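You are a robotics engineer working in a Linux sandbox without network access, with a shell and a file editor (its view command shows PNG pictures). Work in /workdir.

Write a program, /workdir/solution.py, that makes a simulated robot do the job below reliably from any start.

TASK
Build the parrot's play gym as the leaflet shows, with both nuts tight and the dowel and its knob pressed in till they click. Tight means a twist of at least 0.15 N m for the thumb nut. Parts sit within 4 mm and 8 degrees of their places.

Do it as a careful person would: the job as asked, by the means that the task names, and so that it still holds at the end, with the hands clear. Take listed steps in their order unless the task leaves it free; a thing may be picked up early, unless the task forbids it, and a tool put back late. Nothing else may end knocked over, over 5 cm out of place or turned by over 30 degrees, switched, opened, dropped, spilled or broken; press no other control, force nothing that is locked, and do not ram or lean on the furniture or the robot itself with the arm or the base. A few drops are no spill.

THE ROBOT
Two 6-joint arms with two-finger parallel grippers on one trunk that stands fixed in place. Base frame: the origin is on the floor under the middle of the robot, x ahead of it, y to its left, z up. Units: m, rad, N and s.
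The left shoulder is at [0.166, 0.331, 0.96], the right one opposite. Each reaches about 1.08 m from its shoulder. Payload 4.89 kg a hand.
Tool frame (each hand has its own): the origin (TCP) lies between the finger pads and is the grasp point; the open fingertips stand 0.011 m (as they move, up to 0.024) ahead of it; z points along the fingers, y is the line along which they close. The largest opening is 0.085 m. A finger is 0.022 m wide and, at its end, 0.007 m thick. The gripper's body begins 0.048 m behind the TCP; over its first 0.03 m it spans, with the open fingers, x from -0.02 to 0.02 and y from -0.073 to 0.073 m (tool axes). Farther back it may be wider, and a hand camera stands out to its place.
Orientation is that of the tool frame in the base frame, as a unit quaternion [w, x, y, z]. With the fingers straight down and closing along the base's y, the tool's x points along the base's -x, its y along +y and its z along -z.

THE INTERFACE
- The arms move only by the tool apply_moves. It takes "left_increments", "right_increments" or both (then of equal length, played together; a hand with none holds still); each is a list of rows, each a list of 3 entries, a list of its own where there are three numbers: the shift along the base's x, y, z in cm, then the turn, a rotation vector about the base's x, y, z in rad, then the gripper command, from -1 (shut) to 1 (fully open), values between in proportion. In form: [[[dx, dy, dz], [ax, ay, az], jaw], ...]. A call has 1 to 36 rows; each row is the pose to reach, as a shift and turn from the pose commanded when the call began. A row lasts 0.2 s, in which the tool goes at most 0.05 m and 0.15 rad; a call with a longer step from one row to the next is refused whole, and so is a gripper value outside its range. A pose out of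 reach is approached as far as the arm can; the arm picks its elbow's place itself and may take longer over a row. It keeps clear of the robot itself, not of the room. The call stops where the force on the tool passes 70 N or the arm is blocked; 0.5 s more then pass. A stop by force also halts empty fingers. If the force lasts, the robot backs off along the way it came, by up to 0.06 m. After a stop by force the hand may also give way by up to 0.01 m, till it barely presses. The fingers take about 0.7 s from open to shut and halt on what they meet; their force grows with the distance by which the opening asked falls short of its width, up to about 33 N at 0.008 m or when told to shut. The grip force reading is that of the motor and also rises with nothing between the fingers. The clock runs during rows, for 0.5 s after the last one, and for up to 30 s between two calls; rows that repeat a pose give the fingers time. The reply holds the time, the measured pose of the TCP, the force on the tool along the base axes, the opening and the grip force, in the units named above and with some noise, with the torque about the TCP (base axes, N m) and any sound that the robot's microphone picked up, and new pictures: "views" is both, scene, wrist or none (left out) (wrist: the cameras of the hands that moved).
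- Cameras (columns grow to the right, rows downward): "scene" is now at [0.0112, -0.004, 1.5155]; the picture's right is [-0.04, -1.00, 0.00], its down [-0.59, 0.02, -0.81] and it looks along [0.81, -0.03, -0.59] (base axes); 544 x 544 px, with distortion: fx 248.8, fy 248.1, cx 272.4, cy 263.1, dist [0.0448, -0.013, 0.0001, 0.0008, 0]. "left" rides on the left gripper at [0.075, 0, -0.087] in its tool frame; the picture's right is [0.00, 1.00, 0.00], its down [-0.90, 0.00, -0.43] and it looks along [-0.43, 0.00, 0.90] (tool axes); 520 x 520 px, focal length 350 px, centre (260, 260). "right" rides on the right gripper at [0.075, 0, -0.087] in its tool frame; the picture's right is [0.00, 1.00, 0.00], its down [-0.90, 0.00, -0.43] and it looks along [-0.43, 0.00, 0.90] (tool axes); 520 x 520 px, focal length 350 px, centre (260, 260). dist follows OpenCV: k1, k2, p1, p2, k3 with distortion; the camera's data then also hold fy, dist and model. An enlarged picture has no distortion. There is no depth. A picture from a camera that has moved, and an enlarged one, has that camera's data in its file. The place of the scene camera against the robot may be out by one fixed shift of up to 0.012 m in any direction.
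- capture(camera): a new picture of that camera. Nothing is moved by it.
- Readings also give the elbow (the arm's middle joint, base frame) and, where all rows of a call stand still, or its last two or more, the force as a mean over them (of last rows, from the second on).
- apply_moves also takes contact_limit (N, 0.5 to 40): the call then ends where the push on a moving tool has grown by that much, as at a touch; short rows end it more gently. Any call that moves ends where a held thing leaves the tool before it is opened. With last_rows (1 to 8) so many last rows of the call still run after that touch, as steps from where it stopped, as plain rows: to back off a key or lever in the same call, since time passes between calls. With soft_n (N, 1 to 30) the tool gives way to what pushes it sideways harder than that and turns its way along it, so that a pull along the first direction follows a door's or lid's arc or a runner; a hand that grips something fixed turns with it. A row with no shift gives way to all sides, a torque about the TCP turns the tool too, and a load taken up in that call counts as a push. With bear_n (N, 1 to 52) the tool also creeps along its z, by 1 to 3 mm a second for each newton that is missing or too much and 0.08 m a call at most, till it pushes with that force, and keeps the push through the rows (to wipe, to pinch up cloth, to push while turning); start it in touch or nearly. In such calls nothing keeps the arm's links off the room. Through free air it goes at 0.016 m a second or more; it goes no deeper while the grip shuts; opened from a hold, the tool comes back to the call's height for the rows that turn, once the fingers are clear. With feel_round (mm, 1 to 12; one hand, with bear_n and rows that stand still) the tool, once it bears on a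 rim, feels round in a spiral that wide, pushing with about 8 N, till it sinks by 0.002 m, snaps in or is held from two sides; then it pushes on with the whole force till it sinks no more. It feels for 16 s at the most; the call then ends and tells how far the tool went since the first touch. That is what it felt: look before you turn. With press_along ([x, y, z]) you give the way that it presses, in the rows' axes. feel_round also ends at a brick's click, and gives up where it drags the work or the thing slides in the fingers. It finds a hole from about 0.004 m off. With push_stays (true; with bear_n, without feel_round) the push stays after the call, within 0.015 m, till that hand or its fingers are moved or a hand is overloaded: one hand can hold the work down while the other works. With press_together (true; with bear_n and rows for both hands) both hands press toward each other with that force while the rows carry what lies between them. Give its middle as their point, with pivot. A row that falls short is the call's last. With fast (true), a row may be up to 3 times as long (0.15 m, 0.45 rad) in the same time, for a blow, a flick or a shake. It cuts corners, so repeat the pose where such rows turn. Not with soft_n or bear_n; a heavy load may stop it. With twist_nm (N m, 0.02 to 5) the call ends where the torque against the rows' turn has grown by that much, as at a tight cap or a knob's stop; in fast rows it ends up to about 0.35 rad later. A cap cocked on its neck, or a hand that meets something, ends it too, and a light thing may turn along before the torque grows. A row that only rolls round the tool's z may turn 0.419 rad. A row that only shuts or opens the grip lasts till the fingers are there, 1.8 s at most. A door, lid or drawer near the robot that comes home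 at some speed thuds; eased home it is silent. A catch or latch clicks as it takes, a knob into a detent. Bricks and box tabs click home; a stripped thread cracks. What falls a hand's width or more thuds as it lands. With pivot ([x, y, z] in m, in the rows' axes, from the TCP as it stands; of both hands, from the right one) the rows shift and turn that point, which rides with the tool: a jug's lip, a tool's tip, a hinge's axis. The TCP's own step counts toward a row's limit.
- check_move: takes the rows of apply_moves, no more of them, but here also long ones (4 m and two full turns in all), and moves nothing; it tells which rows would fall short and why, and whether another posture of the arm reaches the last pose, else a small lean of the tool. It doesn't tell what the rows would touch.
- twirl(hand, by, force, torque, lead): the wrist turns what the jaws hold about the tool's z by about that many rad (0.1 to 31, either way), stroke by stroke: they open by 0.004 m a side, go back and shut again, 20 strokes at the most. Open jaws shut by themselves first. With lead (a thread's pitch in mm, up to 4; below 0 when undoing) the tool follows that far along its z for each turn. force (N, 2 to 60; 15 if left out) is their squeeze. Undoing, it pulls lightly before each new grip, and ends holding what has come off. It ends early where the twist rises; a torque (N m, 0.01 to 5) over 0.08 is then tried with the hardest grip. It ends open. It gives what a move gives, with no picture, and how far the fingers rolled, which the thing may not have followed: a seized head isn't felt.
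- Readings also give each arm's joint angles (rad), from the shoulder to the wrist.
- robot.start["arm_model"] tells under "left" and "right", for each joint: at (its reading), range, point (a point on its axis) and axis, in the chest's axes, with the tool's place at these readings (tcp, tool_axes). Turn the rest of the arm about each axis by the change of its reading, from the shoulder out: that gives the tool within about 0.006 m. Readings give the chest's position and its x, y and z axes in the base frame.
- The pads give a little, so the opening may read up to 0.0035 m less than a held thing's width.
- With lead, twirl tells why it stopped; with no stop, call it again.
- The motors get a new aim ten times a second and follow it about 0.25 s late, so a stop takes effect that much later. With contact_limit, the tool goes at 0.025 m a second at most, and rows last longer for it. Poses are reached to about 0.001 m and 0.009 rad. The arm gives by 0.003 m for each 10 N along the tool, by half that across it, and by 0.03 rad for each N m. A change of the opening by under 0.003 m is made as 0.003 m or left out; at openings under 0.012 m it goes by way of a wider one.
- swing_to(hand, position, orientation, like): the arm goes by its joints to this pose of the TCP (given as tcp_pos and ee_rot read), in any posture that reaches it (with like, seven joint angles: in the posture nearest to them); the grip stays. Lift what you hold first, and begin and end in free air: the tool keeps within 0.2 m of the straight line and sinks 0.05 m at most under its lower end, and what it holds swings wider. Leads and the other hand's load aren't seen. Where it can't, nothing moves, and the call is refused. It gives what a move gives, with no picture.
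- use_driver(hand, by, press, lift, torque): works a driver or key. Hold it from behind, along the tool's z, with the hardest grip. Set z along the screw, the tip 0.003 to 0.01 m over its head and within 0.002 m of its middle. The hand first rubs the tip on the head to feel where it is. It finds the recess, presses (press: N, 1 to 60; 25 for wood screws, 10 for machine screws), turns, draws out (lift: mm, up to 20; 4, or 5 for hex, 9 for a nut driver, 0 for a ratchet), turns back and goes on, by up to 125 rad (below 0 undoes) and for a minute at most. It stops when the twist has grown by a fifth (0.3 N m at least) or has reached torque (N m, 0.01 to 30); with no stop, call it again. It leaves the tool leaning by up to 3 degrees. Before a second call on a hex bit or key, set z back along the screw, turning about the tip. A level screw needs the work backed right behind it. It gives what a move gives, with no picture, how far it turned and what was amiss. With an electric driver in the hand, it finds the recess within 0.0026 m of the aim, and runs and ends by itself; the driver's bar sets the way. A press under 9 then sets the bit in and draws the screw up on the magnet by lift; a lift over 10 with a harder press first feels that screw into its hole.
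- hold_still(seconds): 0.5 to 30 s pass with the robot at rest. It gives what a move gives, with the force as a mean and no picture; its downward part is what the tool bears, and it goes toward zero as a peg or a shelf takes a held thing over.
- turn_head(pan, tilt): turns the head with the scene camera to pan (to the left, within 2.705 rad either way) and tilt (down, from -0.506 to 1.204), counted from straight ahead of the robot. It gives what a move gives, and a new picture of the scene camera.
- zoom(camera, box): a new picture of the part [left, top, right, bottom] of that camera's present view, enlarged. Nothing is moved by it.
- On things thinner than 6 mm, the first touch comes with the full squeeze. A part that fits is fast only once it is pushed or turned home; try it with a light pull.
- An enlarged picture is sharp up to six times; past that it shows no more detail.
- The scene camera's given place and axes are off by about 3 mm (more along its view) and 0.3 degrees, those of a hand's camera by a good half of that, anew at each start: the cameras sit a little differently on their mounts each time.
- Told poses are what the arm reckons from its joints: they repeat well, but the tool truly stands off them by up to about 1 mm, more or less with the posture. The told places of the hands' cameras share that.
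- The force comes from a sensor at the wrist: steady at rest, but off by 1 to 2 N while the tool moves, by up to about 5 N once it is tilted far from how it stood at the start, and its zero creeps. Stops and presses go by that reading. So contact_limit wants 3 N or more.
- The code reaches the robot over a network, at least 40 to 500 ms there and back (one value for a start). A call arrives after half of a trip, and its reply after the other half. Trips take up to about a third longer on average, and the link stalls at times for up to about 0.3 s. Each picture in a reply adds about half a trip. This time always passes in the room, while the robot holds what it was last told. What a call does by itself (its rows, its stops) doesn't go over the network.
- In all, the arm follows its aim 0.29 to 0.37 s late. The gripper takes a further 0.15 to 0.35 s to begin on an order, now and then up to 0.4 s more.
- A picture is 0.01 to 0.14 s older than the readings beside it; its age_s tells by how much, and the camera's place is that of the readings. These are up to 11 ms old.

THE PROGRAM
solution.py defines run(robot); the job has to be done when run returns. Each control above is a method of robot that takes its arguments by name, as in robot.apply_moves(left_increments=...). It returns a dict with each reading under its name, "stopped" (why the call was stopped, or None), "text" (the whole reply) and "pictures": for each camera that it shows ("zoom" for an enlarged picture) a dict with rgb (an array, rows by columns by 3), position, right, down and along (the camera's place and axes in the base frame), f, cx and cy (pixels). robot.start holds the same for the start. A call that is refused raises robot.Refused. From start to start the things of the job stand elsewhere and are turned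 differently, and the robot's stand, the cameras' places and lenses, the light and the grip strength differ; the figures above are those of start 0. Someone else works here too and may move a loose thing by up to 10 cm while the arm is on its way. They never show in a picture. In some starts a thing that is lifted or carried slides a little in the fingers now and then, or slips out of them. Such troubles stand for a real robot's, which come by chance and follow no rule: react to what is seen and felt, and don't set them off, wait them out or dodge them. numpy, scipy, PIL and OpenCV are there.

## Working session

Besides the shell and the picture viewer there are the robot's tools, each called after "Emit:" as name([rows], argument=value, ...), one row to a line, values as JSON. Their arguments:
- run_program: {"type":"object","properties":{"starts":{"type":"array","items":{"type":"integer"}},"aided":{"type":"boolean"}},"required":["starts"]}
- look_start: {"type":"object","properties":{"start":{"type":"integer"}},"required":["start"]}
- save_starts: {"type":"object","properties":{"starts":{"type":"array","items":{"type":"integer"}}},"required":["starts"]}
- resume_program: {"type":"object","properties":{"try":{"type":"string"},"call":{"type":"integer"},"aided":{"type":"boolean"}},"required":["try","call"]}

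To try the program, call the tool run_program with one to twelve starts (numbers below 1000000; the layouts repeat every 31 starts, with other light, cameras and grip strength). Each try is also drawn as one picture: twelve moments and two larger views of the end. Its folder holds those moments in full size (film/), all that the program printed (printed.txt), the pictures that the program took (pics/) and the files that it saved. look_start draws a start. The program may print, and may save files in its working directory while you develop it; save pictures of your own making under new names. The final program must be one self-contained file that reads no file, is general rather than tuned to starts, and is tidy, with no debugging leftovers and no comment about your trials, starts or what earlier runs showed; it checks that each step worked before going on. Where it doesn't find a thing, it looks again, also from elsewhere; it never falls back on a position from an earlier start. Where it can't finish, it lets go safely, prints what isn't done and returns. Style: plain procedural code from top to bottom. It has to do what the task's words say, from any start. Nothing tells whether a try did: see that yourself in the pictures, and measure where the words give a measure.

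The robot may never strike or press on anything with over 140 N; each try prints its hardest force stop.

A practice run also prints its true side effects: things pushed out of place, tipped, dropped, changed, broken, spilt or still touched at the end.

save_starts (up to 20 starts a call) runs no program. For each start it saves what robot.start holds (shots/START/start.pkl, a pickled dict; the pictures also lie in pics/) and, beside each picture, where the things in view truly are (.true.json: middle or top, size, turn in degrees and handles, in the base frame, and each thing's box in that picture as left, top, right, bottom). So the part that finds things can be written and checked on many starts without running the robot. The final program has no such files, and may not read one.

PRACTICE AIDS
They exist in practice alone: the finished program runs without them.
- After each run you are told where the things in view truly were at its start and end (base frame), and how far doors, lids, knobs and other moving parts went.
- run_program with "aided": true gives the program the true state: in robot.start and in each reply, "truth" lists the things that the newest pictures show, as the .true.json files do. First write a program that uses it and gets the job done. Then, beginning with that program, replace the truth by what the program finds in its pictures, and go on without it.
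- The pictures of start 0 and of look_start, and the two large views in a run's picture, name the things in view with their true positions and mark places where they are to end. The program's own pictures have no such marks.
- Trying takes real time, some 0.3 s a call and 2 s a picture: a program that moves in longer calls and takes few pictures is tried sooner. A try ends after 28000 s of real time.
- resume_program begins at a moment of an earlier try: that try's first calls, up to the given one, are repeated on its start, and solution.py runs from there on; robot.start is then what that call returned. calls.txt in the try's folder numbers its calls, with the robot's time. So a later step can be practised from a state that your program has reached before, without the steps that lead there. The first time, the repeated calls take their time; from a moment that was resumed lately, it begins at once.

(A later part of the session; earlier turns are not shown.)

```bash
cd /workdir; cat src/00_head.py src/20_parts.py src/25_kit.py src/90_job.py
```

```text
"""Builds the parrot's play gym as its leaflet shows.

Every part has a shape model that is fitted to the edges in the pictures: to find it, to see how it
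sits in the fingers, and to check it once it is built in. Grips and routes are chosen by reach and
by clearance from everything that has been seen.
"""
import functools
import itertools

import cv2
import numpy as np
from scipy.spatial import ConvexHull
from scipy.spatial.transform import Rotation

MM = 0.001
FULL_OPENING = 0.085
FINGER_GAP = 0.009                   # how much wider than a part the fingers open for it
LEAST_ROOM, AMPLE_ROOM = 0.0012, 0.007
HOVER = 0.008                        # how far a part hovers over its first touch while it is lined up
LIFT_OFF = 0.02
SLIDE = 0.02                         # how far a part may have slid down in the fingers unnoticed
AWKWARD = 6.0                        # the cost of a grip from which laying the part down first may pay
NUT_TWIST = 0.25                     # N m, well over the 0.15 that counts as tight
HANDS = ("left", "right")
CAMERAS = HANDS + ("scene",)
BOARDS = ("base", "rack")
MAX_STRETCH = 0.806                  # shoulder to wrist; the arm is straight at 0.817
LINK_RADIUS = 0.055
EASY_REACH, LONG_REACH = 0.92, 0.965   # from a shoulder to the farther post
TABLE_GUESS = 0.74                   # the table's height until the hands' cameras have measured it
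FOUND = 0.45                         # the likeness from which a thing counts as seen
SURE = 0.65                          # the likeness from which one picture is enough
X, Y, Z = np.eye(3)
MOVES = np.eye(6)                    # shifts along x, y, z, then turns about them
FLAT_MOVES = MOVES[[0, 1, 5]]

JOB = {}                             # the robot, its newest readings and its calibration
THINGS = {}                          # what is known of each thing, by name


class Mishap(Exception):
    """A step went wrong in a way that looking and trying again may mend."""


# ---------------------------------------------------------------- the kit and the hand (mm)
# A part's frame has z up as it is built in, x towards the back of the gym and y to its left.

POST_HOLES = [(68, 135), (68, -135)]
LADDER_SLOTS = [(-27, 108), (-27, 42)]
STRIP = 0.0535                       # the width (m) of the wood between the two slots
DOWEL_HOLE = (-40, -38)
CUP_HOLES = [(6, -118), (-62, -118)]
CUP_DEPTH = 9
BASE_TOP = 25
NOTCHES = [(-48 + 32 * k, 27 + 26 * k) for k in range(4)]
RACK_PLACES = {"right post": (-35, 68), "left post": (40, 68), "left ladder side": (0, 12),
               "right ladder side": (0, -42), "dowel": (0, -84)}
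RACK_TOP = 21


def base_shape():
    arc = np.radians(np.arange(0, 91, 15))
    rim = [(sx * (84 + 16 * np.cos(a)), sy * (144 + 16 * np.sin(a))) for sx in (1, -1) for sy in (1, -1) for a in arc]
    holes = ([oblong(x, y, 8.15, 8.15) for x, y in POST_HOLES] + [oblong(x, y, 40.25, 6.25) for x, y in LADDER_SLOTS]
             + [circle(*DOWEL_HOLE, 5.15)] + [circle(x, y, 22.5, 48) for x, y in CUP_HOLES])
    return make_shape([slab(rim, (0, BASE_TOP), [0, 1, 2])],
                      [row for hole in holes for row in mouth(hole, BASE_TOP, 1.4)], mesh=8)


def side_shape():
    pieces = [box((-40, 40), (-6, 6), (-12, 0))]
    for x, z in NOTCHES:
        pieces.append(box((x - 16, x + 16), (-6, 6), (0, z)))
        for s in (1, -1):
            tooth = [(x + s * a, z + b) for a, b in ((16, 0), (7.4, 0), (7.4, 11), (9.4, 13), (16, 13))]
            pieces.append(slab(tooth, (-6, 6), [0, 2, 1]))
    return make_shape(pieces)


def bored(piece, height):
    ring = circle(0, 0, 5.5)
    return make_shape([piece], mouth(ring, height, 1.3) + mouth(ring, 0, 1.3, -1), spacing=2)


@functools.lru_cache(maxsize=None)
def shapes():
    ends = (1, -1)
    bolt_holes = [row for s in ends for z, up in ((18, 1), (0, -1))
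                  for row in mouth(circle(0, 135 * s, 3.8, 16), z, 0.05, up)]
    return {
        "base": base_shape(),
        "rack": make_shape([box((-75, 75), (-100, 100), (0, RACK_TOP))], mesh=8),
        "post": make_shape([rounded((-11, 11), (-11, 11), (0, 150), 1.8), box((-8, 8), (-8, 8), (-16, 0)),
                            lathe([(2.9, 150), (2.9, 175), (1.9, 176)], 16)]),
        "perch": make_shape([rod_y(9, (-118, 118)) + [0, 0, 9]]
                            + [box((-12, 12), (118 * s, 152 * s), (0, 18)) for s in ends], bolt_holes),
        "nut": make_shape([lathe([(8, 0), (8, 5)]), lathe([(14, 5), (13.7, 16.8)])],
                          mouth(circle(0, 0, 3.3, 16), 17, 1.3) + mouth(circle(0, 0, 3.3, 16), 0, 1.3, -1), 1.7),
        "side": side_shape(),
        "rung": make_shape([rod_y(7, (-40.5, 40.5))]
                           + [rounded((-9.5, 9.5), sorted((40.5 * s, 56.5 * s)), (-9.5, 9.5), 3) for s in ends],
                           spacing=1.7),
        "dowel": make_shape([lathe([(11, 1), (11, 6.5)]), lathe([(5, 6.5), (5, 117), (3, 119)], 24),
                             lathe([(3.5, -15), (5, -13.5), (5, 1)], 24)],
                            mouth(circle(0, 0, 3)[::-1], 119, 0) + mouth(circle(0, 0, 5)[::-1], 117, 0)),
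        "block": bored(box((-15.9, 15.9), (-15.9, 15.9), (0, 18)), 18),
        "hexagon": bored(lathe([(19.8, 0), (19.8, 18)], 6)[:, [1, 0, 2]], 18),
        "wheel": bored(lathe([(18.2, 0), (19, 0.8), (19, 15.2), (18.2, 16)], 48), 16),
        "knob": make_shape([lathe([(12, 0), (12, 18), (9, 24), (4, 26)])], mouth(circle(0, 0, 5), 0, 1.3, -1), 2),
        "cup": make_shape([lathe([(21.4, 0), (21.9, 0.5), (21.9, 12)], 48), lathe([(21.9, 12), (25, 36)], 48)]),
    }


def reach_of_tips(opening):
    """How far (m) the fingertips stand ahead of the TCP at this opening."""
    return np.sqrt(0.0575 ** 2 - (0.037 - (FULL_OPENING - opening) / 2) ** 2) - 0.033


@functools.lru_cache(maxsize=None)
def hand_shapes(opening_mm, with_camera=True):
    """The two pads, and the rest of the hand with its camera, in the tool frame."""
    y, z = opening_mm / 2, reach_of_tips(opening_mm * MM) / MM
    pads, body = [], []
    for s in (1, -1):
        pads.append(box((-11, 11), (s * y, s * (y + 7)), (z - 37.5, z)))
        body.append(box((-9, 9), (s * (y + 7), s * (y + 13.5)), (z - 40, z - 6)))
        elbow = (60 + 0.17 * opening_mm, -66 - 0.22 * opening_mm)
        lower = slab([(y + 1, z - 38), (y + 14, z - 38), (y + 30, z - 42), (y + 34, z - 50)], (-14, 14), [2, 0, 1])
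        upper = slab([(min(y + 1, 7), -78), (y + 1, z - 50), (36, -92), elbow, (elbow[0] - 8, elbow[1] - 8),
                      (y + 34, z - 50)], (-19.5, 19.5), [2, 0, 1])
        body.append(np.vstack([lower, upper]) * [1, s, 1])
    camera = apply(spin([0, 1, 0], -25.5), box((-14, 14), (-16, 16), (-12, 12))) + [80, 0, -98]
    body += [slab([(-20, -47), (20, -47), (-41, -82), (41, -82), (-37, -101), (37, -101)], (-13, 13), [2, 0, 1]),
             lathe([(38, -100), (38, -150)], 12), box((-55, -30), (-20, 20), (-118, -83)), camera,
             slab([(36, -114), (36, -126), (72, -111), (68, -100)], (-7, 7), [0, 2, 1])]
    return make_shape(pads, spacing=50, mesh=5), make_shape(body if with_camera else body[:-2], spacing=50, mesh=10)


def kind(turns, pinches=(), lying=(), area=600, tinted=0.7, flip=None):
    """What a kind of part has besides its shape.

    turns: how many turns about z leave it the same; flip: the height (mm) about which it can be turned over as well;
    pinches: (point, closing axis, width, extra cost); lying: the ways it can rest other than upright, each with the
    turn that repeats it; area: what it covers from above (mm2); tinted: the share of it that shows its colour."""
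    return dict(turns=np.array([spin(Z, 360 * k / turns) for k in range(turns)]), pinches=pinches,
                flips=[np.eye(4)] + ([] if flip is None else [pose(2 * flip * MM * Z) @ spin(X, 180)]),
                rests=[(np.eye(4), 0 if turns == ROUND else 360 / turns), *lying], area=area, tinted=tinted)


def bar_pinches(places, rolls, z, width):
    return [((0, y, z), np.array([np.cos(roll), 0, s * np.sin(roll)]), width, abs(y) / 80 + roll)
            for y in places for roll in np.radians(rolls) for s in ((1, -1) if roll else (1,))]


def pinches_at(heights, closing, width):
    """Pinches across a small part: the first is the best, the others are for when it has fallen awkwardly."""
    return [((0, 0, z), closing, width, 1.5 * (z != heights[0])) for z in heights]


ROUND = 24
ON_SIDE, ON_EDGE, UPSIDE_DOWN = (spin(Y, 90), 360), (spin(Y, 90), 180), (spin(X, 180), 0)
KINDS = {
    "base": kind(1, area=64000),
    "rack": kind(1, area=30000),
    "post": kind(4, [((0, 0, z), Y, 22, z / 300 + 2 * (z < 50)) for z in (12, 35, 60, 80, 100, 120, 138)]
                 + [((0, 0, -9), Y, 16, 4)], [ON_SIDE], 3000),
    "perch": kind(2, bar_pinches((0, -60, 60), (0, 7, 13, 22, 32, 73), 9, 18), [ON_EDGE], 5500, flip=9),
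    "nut": kind(ROUND, pinches_at((10, 5, 15), Y, 28), [UPSIDE_DOWN, ON_SIDE], tinted=0.4),
    "side": kind(1, [((x, 0, z), s * Y, 12, abs(x) / 100) for s in (1, -1)
                     for x, z in ((48, 95), (16, 70), (0, 45), (-16, 43), (32, 80))]
                 + [((48, y, 107), s * X, 32, 3) for s in (1, -1) for y in (3, -3)]
                 + [((-56, y, 20), s * Z, 40, 5) for s in (1, -1) for y in (3, -3)],
                 [(spin(X, 90), 360), (spin(X, -90), 360)], 1500),
    "rung": kind(2, bar_pinches((0,), (0, 7, 13, 22), 0, 14) + [((0, y, 0), X, 19, 4) for y in (49, -49)], area=1800),
    "dowel": kind(ROUND, [((0, 0, z), Y, 10, z / 25) for z in (15, 22, 35, 55, 80, 105)]
                  + [((0, 0, 3.7), Y, 22, 5)], [(spin(Y, 93), 360)], 900),
    "block": kind(4, pinches_at((9, 15), Y, 31.8) + [((0, 0, 9), unit(X + Y), 43.6, 4)], [ON_EDGE], 1000, flip=9),
    "hexagon": kind(6, pinches_at((9, 15), X, 34.3) + [((0, 0, 9), Y, 39.6, 3)], [ON_EDGE], 1000, flip=9),
    "wheel": kind(ROUND, pinches_at((9, 15), Y, 38), [ON_EDGE], 1000, flip=8),
    "knob": kind(ROUND, pinches_at((9, 16), Y, 24), [ON_SIDE], 450),
    "cup": kind(ROUND, [((0, 0, 35), Y, 49.8, 0), ((0, 0, 6), Y, 43.8, 2)], [UPSIDE_DOWN, (spin(Y, 85), 360)], 1900, 0.25),
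}
STOPS = {"nut": 5.5, "dowel": 8, "knob": 1.5}    # how far over its seat a part stops before it is turned or pressed


def leaflet_steps():
    """The parts in the leaflet's order.

    Each has a name, kind, colour, seat over the base's top (mm), the parts that it goes onto,
    and how far (mm) it slides from the first touch to its seat."""
    posts, sides = ("left post", "right post"), ("left ladder side", "right ladder side")
    slot_x, slot_y = np.mean(LADDER_SLOTS, 0)
    stack = (("blue", "block", 6.5), ("orange", "wheel", 24.5), ("purple", "hexagon", 40.5), ("yellow", "wheel", 58.5),
             ("red", "block", 74.5), ("green", "knob", 105))
    return [
        *[(name, "post", "wood", (*hole, 0), (), 16) for name, hole in zip(posts[::-1], POST_HOLES[::-1])],
        ("perch", "perch", "wood", (POST_HOLES[0][0], 0, 150), posts, 26),
        *[(f"{side} nut", "nut", "white", (*hole, 168), (post,), 8) for side, hole, post in zip(HANDS, POST_HOLES, posts)],
        *[(name, "side", "wood", (*slot, 0), (), 12) for name, slot in zip(sides, LADDER_SLOTS)],
        *[(f"{colour} rung", "rung", colour, (slot_x + x, slot_y, z + 7), sides, 20)
          for colour, (x, z) in zip(("red", "yellow", "green", "blue"), NOTCHES)],
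        ("dowel", "dowel", "wood", (*DOWEL_HOLE, 0), (), 15),
        *[(f"{colour} {piece}", piece, colour, (*DOWEL_HOLE, z), ("dowel",), 119 - z) for colour, piece, z in stack],
        *[(f"{row} cup", "cup", "steel", (*hole, -CUP_DEPTH), (), CUP_DEPTH)
          for row, hole in zip(("back", "front"), CUP_HOLES)],
    ]


ORDER = [step[0] for step in leaflet_steps()]


# ---------------------------------------------------------------- the job

def fetch(name):
    """Pick the part up with a grip that takes it to its seat, or else bring it nearer to that; True if it is held."""
    thing = THINGS[name]
    if thing["T"] is None:
        thing["sought"] = False
        raise Mishap(f"the {name} is nowhere to be seen")
    plan = plan_move(name, solids([name])) or plan_shift(name, source_site(name, solids([name]))) or plan_askew(name)
    if plan:
        if take(name, plan) and not plan["final"]:
            lay_down(name, plan["target"]["T"])
    elif not slide_base(lambda T: -room(thing["shape"], thing["T"], [(shapes()["base"], T, 0.0)], 0.03)):
        if not drag(name):
            for near in THINGS.values():
                if near["T"] is not None and not near["on"] and near["kind"] in KINDS:
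                    near["doubt"] = np.linalg.norm((near["T"] - thing["T"])[:3, 3]) < 0.08
            raise Mishap(f"there is no grip for the {name}")
        take_stock()
    return thing["hand"] is not None


def seated(name):
    """Whether the part is in its seat, and wants no more than to be made fast."""
    thing = THINGS[name]
    return (thing["on"] == "base" and short_of_seat(name) < thing["stop"] + 0.0028
            and (thing["stop"] > 0 or np.linalg.norm(turn_between(thing["T"], seat_pose(name))) < np.radians(6)))


def check_seat(name):
    """Make sure that the part is at home: by its click if it has one, else by looking."""
    thing = THINGS[name]
    if thing["kind"] in ("dowel", "knob") and thing["fast"]:
        thing["T"] = seat_pose(name)
        return
    at_hand = [hand for hand in HANDS if gap_between(tool(hand), PARKED[hand]) > 0.5]
    if not (at_hand and inspect(look(at_hand[0]), name)):
        view = look_at(apply(seat_pose(name), thing["shape"]["skin"]))
        if not (view and inspect(view, name)):
            thing["fast"] = False
            raise Mishap(f"the {name} is not at home in its seat")
    if thing["stop"] > 0 and not thing["fast"]:
        raise Mishap(f"the {name} is not fast")


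def advance(name, mishaps):
    """Bring the part one stage nearer to being built in; True once it is seen to be."""
    thing = THINGS[name]
    if thing["hand"]:
        seat = seat_site(name)
        plan = choose_grip(seat, seat)
        if not (plan and mishaps % 2) and put_aside(name):
            thing["doubt"] = True
        elif not plan:
            set_down_as_held(name)
        if not thing["hand"]:
            take_stock()
            return False
        regard_as(name, plan)
    elif not seated(name) and not fetch(name):
        return False
    if thing["hand"]:
        insert(name)
    if thing["hand"] or not thing["fast"]:
        make_fast(name)
    check_seat(name)
    if thing["kind"] in ("dowel", "knob"):
        attempt(true_up, name)
    return True


def fetch_early(name):
    """Bring a loose part nearer now if the parts that go in before it would bar the way to it."""
    thing = THINGS[name]
    for _ in range(6):
        try:
            if thing["hand"] and not put_aside(name):
                set_down_as_held(name)
                take_stock()
            if thing["on"] or thing["T"] is None:
                return
            later = plan_move(name, foreseen(name, meanwhile=False))
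            if later and later["cost"] < AWKWARD:
                return
            plan = plan_move(name, solids([name]), straight=False)
            if not later:
                plan = plan or plan_askew(name)
            if not plan or later and plan["cost"] + 2 > later["cost"]:
                return
            if take(name, plan):
                lay_down(name, plan["target"]["T"])
                return
        except Mishap as mishap:
            print(mishap)
            attempt(take_stock)


def build_in(name):
    """Keep at a part until it is built in; False if mishaps keep that from it."""
    mishaps = 0
    for _ in range(20):
        try:
            if advance(name, mishaps):
                THINGS[name]["done"] = True
                return True
        except Mishap as mishap:
            print(mishap)
            mishaps += 1
            if mishaps > 7:
                break
            attempt(take_stock)
    return False


def draw_base_near():
    if remoteness(THINGS["base"]["T"]) > LONG_REACH:
        slide_base(remoteness)


def build():
    survey()
    attempt(draw_base_near)
    for name in ORDER:
        fetch_early(name)
    for _ in range(len(ORDER) + 8):
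        attempt(take_stock, True)
        attempt(draw_base_near)
        undone = [name for name in ORDER if not THINGS[name]["done"]]
        if not undone or not build_in(undone[0]):
            return


def clear_away():
    """Lay down what is still held and take the hands out of the way."""
    for hand in HANDS:
        for lay in (put_aside, set_down_as_held):
            if held_by(hand):
                attempt(lay, held_by(hand))
        attempt(park, hand)


def attempt(step, *arguments):
    try:
        step(*arguments)
    except Mishap as mishap:
        print(mishap)


def run(robot):
    set_up(robot)
    attempt(build)
    clear_away()
    undone = [name for name in ORDER if not THINGS[name]["done"]]
    print("Not built in: " + ", ".join(undone) if undone else "The play gym is built.")
```

```bash
cd /workdir; cat src/80_handling.py src/30_vision.py; cat dev/x.py dev/tr.sh dev/ed.py
```

```text
# ---------------------------------------------------------------- taking and placing

def feel_along(hand, poses, limit):
    """Run through poses until the tool meets something; True if it did."""
    return play(hand, poses, contact_limit=limit) is not None


def take(name, plan):
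    """Pick the part up; False if it lies otherwise than was planned for."""
    hand, thing, source = plan["hand"], THINGS[name], plan["source"]
    opening = plan["width"] + source["gap"]
    JOB["jaw"][hand] = min(opening, JOB["jaw"][hand])
    travel(hand, plan["hover"])
    if not sight(look(hand), name):
        thing["doubt"] = THINGS[thing["on"] or name]["doubt"] = True
        raise Mishap(f"the {name} is not where it was")
    change = thing["T"] @ inverse(source["T"])
    at, hover = change @ plan["take"], change @ plan["hover"]
    if gap_between(at, plan["take"]) > 0.04:
        source = dict(source, T=thing["T"], gripped=change @ source["gripped"], others=solids([name]))
        if not in_reach(hand, at) or access(hand, source, at, plan["width"])[0] is None:
            return False
    JOB["jaw"][hand] = opening
    glide(hand, line(tool(hand), hover) + [hover] * 2)
    if not feel_along(hand, line(hover, at, 0.005) + [at], 7):
        set_jaw(hand, 0.0)
    width = float(reading(hand, "opening"))
    if JOB["jaw"][hand] == 0 and -0.004 < width - plan["width"] < 0.002:
        thing.update(hand=hand, width=width,
                     in_hand=inverse(tool(hand)) @ at @ inverse(plan["leave"]) @ plan["target"]["T"])
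        if not feel_along(hand, line(at, shifted(at, Z * source["lift"]), 0.004), 18):
            thing["on"] = None
            return True
    thing.update(hand=None, doubt=True)
    set_jaw(hand, opening)
    go_straight(hand, hover)
    raise Mishap(f"the fingers did not get the {name} up")


def size_up(hand, name, built_in):
    """Measure the held part, and what it is to go onto, in one picture."""
    thing, view = THINGS[name], look(hand)
    fit_in_hand(view, name)
    held = [(thing["shape"], thing["T"], MM)]
    if built_in and not fit_base(view, held):
        raise Mishap("the base is not where it was")
    for mate in thing["mates"] if built_in else ():
        fit_mate(view, mate, held)


def line_up(hand, name, goal, height, built_in):
    """Carry the part to a height over its goal, with a look on the way in case it has slid down."""
    thing = THINGS[name]
    travel(hand, drawn_in(hand, goal(height + SLIDE) @ inverse(thing["in_hand"])))
    size_up(hand, name, built_in)
    for allowed in (0.002, 0.002, 0.0025, 0.003):
        T = goal(height) @ inverse(thing["in_hand"])
        JOB["aim"][hand] = tool(hand)
        if not in_reach(hand, shifted(T, -0.003 * T[:3, 2])):
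            raise Mishap(f"the {name} has shifted too far in the fingers")
        over = shifted(T, Z * max(0.0, tool(hand)[2, 3] - T[2, 3]) / 2)
        if feel_along(hand, line(tool(hand), over, 0.005) + line(over, T, 0.005) + [T], 6):
            go_straight(hand, shifted(tool(hand), Z * 0.015))
        size_up(hand, name, built_in)
        if farthest(thing["shape"], goal(height), thing["T"]) < allowed:
            return
    raise Mishap(f"the {name} cannot be lined up")


def lower(hand, name, goal, top, entry, limit):
    """Lower the part towards its goal until it meets something; returns how far it stays short."""
    thing, heights, height = THINGS[name], [top, top], top
    while height > -4 * MM:
        height -= 1.3 * MM if height < 6 * MM or -5 * MM < height - entry < 3 * MM else 3.5 * MM
        heights.append(height)
    feel_along(hand, [goal(height) @ inverse(thing["in_hand"]) for height in heights], limit)
    return thing["T"][2, 3] - goal(0.0)[2, 3]


def let_go(hand, name):
    """Open the fingers and draw the hand away from the part."""
    thing = THINGS[name]
    thing.update(hand=None, last=thing["T"])
    opening = thing["width"] + FINGER_GAP
    set_jaw(hand, opening)
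    away = way_out(hand, tool(hand), opening, [(thing["shape"], thing["T"], 0.0)], solids([name]))[0]
    go_straight(hand, shifted(tool(hand), -0.05 * tool(hand)[:3, 2]) if away is None else away, 0.012)


def lay_down(name, T):
    """Put the held part down at a resting pose."""
    thing, hand = THINGS[name], THINGS[name]["hand"]

    def goal(height):
        return shifted(T, Z * height)

    line_up(hand, name, goal, HOVER, False)
    lower(hand, name, goal, HOVER, 0.0, 3.5)
    let_go(hand, name)
    thing["T"] = T


def regard_as(name, plan):
    """Of the held part's like turns, go by the one that the plan has chosen."""
    THINGS[name]["in_hand"] = inverse(plan["leave"]) @ plan["target"]["T"]
    check_hold(plan["hand"])


def put_aside(name):
    """Lay the held part down wherever its grip allows; False if that is nowhere."""
    plan = plan_shift(name)
    if plan:
        regard_as(name, plan)
        lay_down(name, plan["target"]["T"])
    return plan is not None


def set_down_as_held(name):
    """Lower the held part onto a free spot just as it hangs in the fingers, and let it topple if it will."""
    thing, hand = THINGS[name], THINGS[name]["hand"]
    cloud = apply(thing["T"], thing["shape"]["cloud"])
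    foot = np.r_[cloud[:, :2].mean(0), cloud[:, 2].min()]
    goals = (shifted(tool(hand), spot + 0.03 * Z - foot) for spot in free_spots(name, solids(), 12))
    goal = next((T for T in goals if in_reach(hand, T) and route(hand, T, (0.016, 0.008))), None)
    if goal is None:
        raise Mishap(f"there is no place to lay the {name} down")
    travel(hand, goal)
    feel_along(hand, line(goal, shifted(goal, -0.035 * Z), 0.003), 4)
    let_go(hand, name)
    thing["doubt"] = True


def remoteness(T):
    """How far the farther post stands from the shoulder on its side, with the base at the pose T."""
    return max(EASY_REACH, *from_shoulders(apply(T, np.c_[POST_HOLES, (0, 0)] * MM)))


def best_shift(cost, others):
    """A clear shift of the base that lowers the cost of its pose without crowding other things much; or None."""
    shape, start = THINGS["base"]["shape"], THINGS["base"]["T"]
    berth = max(MM, room(shape, start, others, 0.007) - MM)

    def burden(shift):
        T = shifted(start, shift)
        return cost(T) + 0.2 * np.linalg.norm(shift) - sum(room(shape, T, [solid], 0.025) for solid in others)

    shifts = [(burden(shift), *shift) for shift in box(np.arange(-0.1, 0.05, 0.01), np.arange(-0.08, 0.09, 0.01), [0])
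              if cost(shifted(start, shift)) < cost(start) - 0.012]
    worst = burden(0 * X) - 0.008
    return next((np.array(shift) for value, *shift in sorted(shifts) if value < worst
                 and all(room(shape, T, others, berth) >= berth for T in line(start, shifted(start, shift), 0.008))), None)


def on_strip(pitch):
    """The tool pose with a fingertip in each of the base's two slots."""
    tips = np.array([*np.mean(LADDER_SLOTS, 0), BASE_TOP - 5.5 + 11 * np.sin(np.radians(pitch))]) * MM
    return THINGS["base"]["T"] @ pointing(tips, 0, pitch) @ pose(-Z * reach_of_tips(STRIP))


def slide_base(cost):
    """Slide the base to a pose of less cost, held by the strip between its empty slots; False if that can't be done."""
    base, opening = THINGS["base"], STRIP + 0.0055
    riders = [name for name in ORDER if THINGS[name]["on"] == "base"]
    others = solids(["base", *riders])
    shift = None if any(THINGS[name]["kind"] == "side" for name in riders) else best_shift(cost, others)
    holds = [] if shift is None else [
        (pose_costs(hand, on_strip(pitch), 0.08), hand, pitch) for hand in HANDS for pitch in range(0, 40, 5)
        if all(in_reach(hand, T) and hand_room(hand, T, opening, others, 0.005) >= 0.005
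               for T in line(on_strip(pitch), shifted(on_strip(pitch), shift), 0.015))]
    if not holds or min(holds)[0] == np.inf:
        return False
    _, hand, pitch = min(holds)
    JOB["jaw"][hand] = opening
    travel(hand, shifted(on_strip(pitch), Z * 0.04))
    if not fit_base(look(hand)):
        raise Mishap("the base is not where it was")
    go_straight(hand, shifted(on_strip(pitch), Z * 0.012), 0.01)
    feel_along(hand, line(tool(hand), on_strip(pitch), 0.002) + [on_strip(pitch)], 5)
    set_jaw(hand, 0.0)
    at = tool(hand)
    if abs(reading(hand, "opening") - STRIP) < 0.004:
        feel_along(hand, line(at, shifted(at, shift), 0.004) + [shifted(at, shift)], 25)
        settle("base", shifted(base["T"], (tool(hand) - at)[:3, 3] * [1, 1, 0]))
    set_jaw(hand, opening)
    go_straight(hand, shifted(tool(hand), Z * 0.04), 0.01)
    if not fit_base(look(hand)):
        raise Mishap("the base has not come along")
    return True


# ---------------------------------------------------------------- fitting shapes to pictures

def project(view, points):
    """Pixels and depths of points."""
    p = (np.asarray(points, float) - view["T"][:3, 3]) @ view["T"][:3, :3]
    depth = np.maximum(p[..., 2], 1e-3)
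    return p[..., :2] / depth[..., None] * view["f"] + view["centre"], depth


def on_level(view, pixels, z):
    """Where the rays through these pixels meet the level z."""
    xy = (np.asarray(pixels, float) - view["centre"]) / view["f"]
    rays = np.concatenate([xy, np.ones_like(xy[..., :1])], -1) @ view["T"][:3, :3].T
    return view["T"][:3, 3] + rays * ((z - view["T"][2, 3]) / np.minimum(rays[..., 2], -1e-3))[..., None]


def in_sight(view, points, others, margin=4):
    """Which points lie in the picture with none of the other solids before them."""
    pixels, _ = project(view, points)
    height, width = view["rgb"].shape[:2]
    seen = ((pixels > margin) & (pixels < [width - margin, height - margin])).all(1)
    eye = view["T"][:3, 3]
    for shape, T, grow in list(others) + view["before"]:
        middle = apply(T, shape["middle"])
        ray = points - eye
        share = np.clip(ray @ (middle - eye) / (ray * ray).sum(1), 0, 1)
        near = seen & (np.linalg.norm(eye + share[:, None] * ray - middle, axis=1) < shape["size"] + grow)
        if near.any():
            back = inverse(T)
            seen[near] = ~hidden(shape, apply(back, points[near]), apply(back, eye), grow=grow)
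    return seen


def outline(shape, T, view, others=()):
    """The shape's edges as the view should show them: points, pixels, normals, and which are its rim."""
    eye = apply(inverse(T), view["T"][:3, 3])
    to_eye = unit(eye - shape["points"])
    front_a, front_b = [(shape[face] * to_eye).sum(1) for face in ("face_a", "face_b")]
    rim = (front_a > 0) != (front_b > 0)
    keep = rim | (~shape["smooth"] & (np.minimum(front_a, front_b) > 0.12) & (shape["radius"] == 0))
    across = unit(np.cross(shape["tangent"], to_eye))
    across *= np.where((across * (shape["face_a"] + shape["face_b"])).sum(1) < 0, -1, 1)[:, None]
    keep &= np.abs((shape["tangent"] * to_eye).sum(1)) < 0.97
    points = (shape["points"] + shape["radius"][:, None] * across)[keep]
    clear = ~hidden(shape, points, eye, shape["owner"][keep], -0.1 * MM)
    points = apply(T, points)
    clear &= in_sight(view, points, others)
    points = points[clear]
    pixels, depth = project(view, points)
    run = unit(project(view, points + 1e-4 * shape["tangent"][keep][clear] @ T[:3, :3].T)[0] - pixels)
    return dict(points=points, pixels=pixels, normals=run[:, ::-1] * [1, -1], scale=view["f"] / depth,
                rim=(rim & (shape["owner"] >= 0))[keep][clear])


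def contrast(change, colour):
    """A change of colour as it counts for an edge: shade counts less than hue."""
    level = np.linalg.norm(colour, axis=-1, keepdims=True) + 1e-3
    shade = (change * colour).sum(-1, keepdims=True) * colour / level ** 2
    return (0.5 * shade + 1.6 * (change - shade)) / (level + 40)


def blurred(view, sigma):
    key = ("blur", max(0.7, round(sigma * 2) / 2))
    if key not in view:
        view[key] = cv2.GaussianBlur(view["rgb"].astype(np.float32), (0, 0), key[1])
    return view[key], key[1]


def edge_offsets(view, edges, reach):
    """For each edge sample: how far along its normal (m) the picture's edge lies, and how sure that is."""
    if not len(edges["points"]):
        return np.zeros(0), np.zeros(0)
    scale = np.median(edges["scale"])
    image, sigma = blurred(view, min(0.2 * reach * scale, 2.5))
    half = max(reach * scale, 2.0)
    steps = np.arange(-int(half * 2) - 3, int(half * 2) + 4) * 0.5
    line = edges["pixels"][:, None] + steps[None, :, None] * edges["normals"][:, None]
    side = (edges["normals"][:, ::-1] * [1, -1])[:, None] * max(1.0, 0.6 * MM * scale)
    profile = sum(cv2.remap(image, (line + k * side).astype(np.float32), None, cv2.INTER_LINEAR,
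                            borderMode=cv2.BORDER_REPLICATE) for k in (-1, 0, 1)) / 3
    colour = profile.mean(1, keepdims=True)
    strength = np.linalg.norm(contrast(profile[:, 4:] - profile[:, :-4], colour), axis=2) * np.hypot(sigma, 1.3)
    left, mid, right = strength[:, :-2], strength[:, 1:-1], strength[:, 2:]
    steps = steps[3:-3]
    worth = np.where((mid >= left) & (mid > right), mid, 0) * np.exp(-0.5 * (steps / half) ** 2)
    rows, best = np.arange(len(worth)), worth.argmax(1)
    a, b, c = left[rows, best], mid[rows, best], right[rows, best]
    offset = steps[best] + 0.25 * (a - c) / np.minimum(a - 2 * b + c, -1e-9)
    sure = np.clip((worth[rows, best] - 0.015) / 0.05, 0, 1)
    return np.where(sure > 0, offset, 0) / edges["scale"], sure


def pixel_rates(view, points, moves, about):
    """How the points' pixels run with each move (a shift and a turn about a point)."""
    start = project(view, points)[0]
    return np.stack([project(view, points + 1e-5 * (move[:3] + np.cross(move[3:], points - about)))[0] - start
                     for move in moves], -1) / 1e-5


def moved(T, moves, amounts, about):
    total = amounts @ moves
    return shifted(turned(T, total[3:], about), total[:3])


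def edge_rates(view, edges, moves, about):
    """How far each edge sample runs along its normal with each move."""
    return np.einsum("ni,nik->nk", edges["normals"] / edges["scale"][:, None],
                     pixel_rates(view, edges["points"], moves, about))


def edge_terms(view, edges, reach):
    """The offsets of the picture's edges within a reach (mm), their weights and their slack."""
    offsets, sure = edge_offsets(view, edges, reach * MM)
    return offsets, sure * np.where(edges["rim"], 1, 0.7), np.maximum(0.35 * reach * MM, 0.7 / edges["scale"])


def robust_step(rates, offsets, sure, slack, trust, amounts):
    """The step that best explains the offsets, strays counting little; and which of them it explains."""
    step = np.zeros(len(trust))
    for _ in range(6):
        weight = sure / (1 + ((offsets - rates @ step) / slack) ** 2) ** 2 / (0.8 * MM) ** 2
        step = np.linalg.solve(rates.T @ (weight[:, None] * rates) + np.diag(trust ** -2.0),
                               rates.T @ (weight * offsets) - amounts / trust ** 2)
    return step, (sure > 0.2) & (np.abs(offsets - rates @ step) < np.maximum(0.5 * MM, 1.5 * slack))


def refine(shape, start, views, moves, others=(), trust=None, reaches=(2.0, 1.2, 0.7, 0.5), guess=None):
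    """Slide the shape along the moves, from its start or from a guess, till its edges lie on the pictures'.

    trust gives, for each move, how far (m or rad) the start is expected to be out.
    Returns the pose, the share of its edges that were found, and how many were looked for."""
    T, about = start if guess is None else guess, apply(start, shape["middle"])
    amounts = np.linalg.lstsq(moves.T, np.r_[apply(T, shape["middle"]) - about, turn_between(start, T)], rcond=None)[0]
    trust = np.full(len(moves), 0.2) if trust is None else np.asarray(trust)
    for reach in reaches:
        outlines = [(view, outline(shape, T, view, others)) for view in views]
        if sum(len(edges["points"]) for _, edges in outlines) < 8:
            return T, 0.0, 0
        terms = [(edge_rates(view, edges, moves, about), *edge_terms(view, edges, reach)) for view, edges in outlines]
        step, hits = robust_step(*map(np.concatenate, zip(*terms)), trust, amounts)
        amounts += step
        T = moved(start, moves, amounts, about)
    return T, hits.mean(), len(hits)


def edge_maps(view, sigma):
    """How strongly (0 to 255) each pixel looks like an edge, for eight directions."""
    key = ("edges", max(1.0, round(sigma * 2) / 2))
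    if key not in view:
        image, fine = blurred(view, 0.5 * key[1])
        gx, gy = [contrast(cv2.Sobel(image, -1, k, 1 - k) / 4, image) * np.hypot(fine, 1.3) for k in (1, 0)]
        xx, xy, yy = (gx * gx).sum(2), (gx * gy).sum(2), (gy * gy).sum(2)
        angles = np.arange(8) * np.pi / 8
        power = [np.sqrt(np.abs(np.cos(a) ** 2 * xx + np.sin(2 * a) * xy + np.sin(a) ** 2 * yy)) for a in angles]
        clear = [np.clip((power[k] - 1.5 * power[k - 4]) / 0.09, 0, 1).astype(np.float32) for k in range(8)]
        view[key] = np.array([255 * cv2.GaussianBlur(one, (0, 0), 0.6 * key[1]) + 0.49 for one in clear]).astype(np.uint8)
    return view[key]


def search(shape, guesses, view, moves, spans, step, others=(), keep=3):
    """The best poses among the guesses, each tried on a grid of moves (spans and step in m)."""
    levers = [1.0 if np.any(move[:3]) else shape["size"] for move in moves]
    axes = [np.arange(-np.ceil(s / step), np.ceil(s / step) + 1) * step / l for s, l in zip(spans, levers)]
    grid = np.stack(np.meshgrid(*axes, indexing="ij"), -1).reshape(-1, len(moves))
    results = []
    for T in guesses:
        edges = outline(shape, T, view, others)
        if len(edges["points"]) < 8:
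            continue
        few = np.linspace(0, len(edges["points"]) - 1, min(len(edges["points"]), 160)).astype(int)
        about = apply(T, shape["middle"])
        maps = edge_maps(view, step * view["f"] / project(view, about)[1])
        rates = pixel_rates(view, edges["points"][few], moves, about).astype(np.float32)
        way = np.round(np.arctan2(*edges["normals"][few].T[::-1]) * 8 / np.pi).astype(int) % 8
        sums = []
        for batch in np.array_split(grid.astype(np.float32), 1 + len(grid) // 1000):
            spots = (edges["pixels"][few, :, None] + 0.5 + rates @ batch.T).astype(int).clip(0, maps.shape[1] - 1)
            sums.append(maps[way[:, None], spots[:, 1], spots[:, 0]].sum(0))
        score = np.concatenate(sums) / (len(few) + 10)
        for _ in range(1 + (keep - 1) // len(guesses)):
            best = grid[score.argmax()]
            results.append((score.max(), moved(T, moves, best, about)))
            score[np.linalg.norm((grid - best) * levers, axis=1) < 2.5 * step] = 0
    return [T for _, T in sorted(results, key=lambda r: -r[0])[:keep]]


import sys; sys.path.insert(0,'dev')
from replay import *
def env(ck,*dev):
    g={'_CFG':{}}
    for f in sorted(glob.glob('/workdir/src/*.py'))+['dev/rec.py','dev/trace.py',*dev]: exec(compile(open(f).read(),f,'exec'),g)
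    things,job,n=pickle.load(open(ck,'rb'))
    folder=ck.split('/ck/')[0]; it=load(folder)
    for t in things.values():
        if t['kind'] in g['shapes'](): t['shape']=g['shapes']()[t['kind']]
    g['THINGS'].update(things); g['JOB'].update(job)
    g['JOB']['reading']=next(r for a,k,r in it[n::-1] if isinstance(r,dict) and 'left_tcp_pos' in r)
    g['JOB']['robot']=g['_Rec'](Replay(folder,n+1)); g['JOB']['n0']=job.get('n0',0)+n
    g['it']=it
    return g
def overlay(g,view,items,box=None,k=3,others=()):
    im=cv2.resize(view['rgb'][...,::-1].copy(),None,fx=k,fy=k,interpolation=cv2.INTER_CUBIC)
    for (shape,T),col in zip(items,[(255,0,255),(0,255,255),(255,255,0),(0,0,255)]*5):
        for p in g['outline'](shape,T,view,others)['pixels']: cv2.circle(im,tuple(np.round((p*k+(k-1)/2)*16).astype(int)),14,col,-1,cv2.LINE_AA,4)
    if view['camera']!='scene': im=im[::-1,::-1]
    if box: x,y,w,h=box; im=im[y*k:(y+h)*k,x*k:(x+w)*k]
    return im.copy()
def view_of(g,n,n0=0):
    it=g['it']; i=n-n0
    g['JOB']['reading']=next(r for a,k,r in it[i::-1] if isinstance(r,dict) and 'left_tcp_pos' in r)
    return g['as_view'](it[i][1]['camera'],list(dec(it[i][2])['pictures'].values())[0])
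#!/bin/bash
# tr.sh run start [from-pattern] : trace in short
cut -c1-190 runs/$1_start$2/trace.txt | grep -v -e "take True" -e "== checkpoint" -e "sank and bears" | awk -v p="${3:-.}" '$0~p{f=1} f'
def sub(f,a,b):
    f=f if '/' in f else __import__('glob').glob('/workdir/src/%s*'%f)[0]
    s=open(f).read(); assert s.count(a)==1,(f,s.count(a),a); open(f,'w').write(s.replace(a,b))
def redef(f,name,text):
    """replace the top-level function"""
    import re
    f=f if '/' in f else __import__('glob').glob('/workdir/src/%s*'%f)[0]
    s=open(f).read(); m=re.search(r'^def %s\(.*?(?=^(?:def |@|# ---|[A-Z_]+ =)|\Z)'%name,s,re.S|re.M); assert m,name
    open(f,'w').write(s[:m.start()]+(text.strip('\n')+'\n\n\n' if text.strip() else '')+s[m.end():])
```

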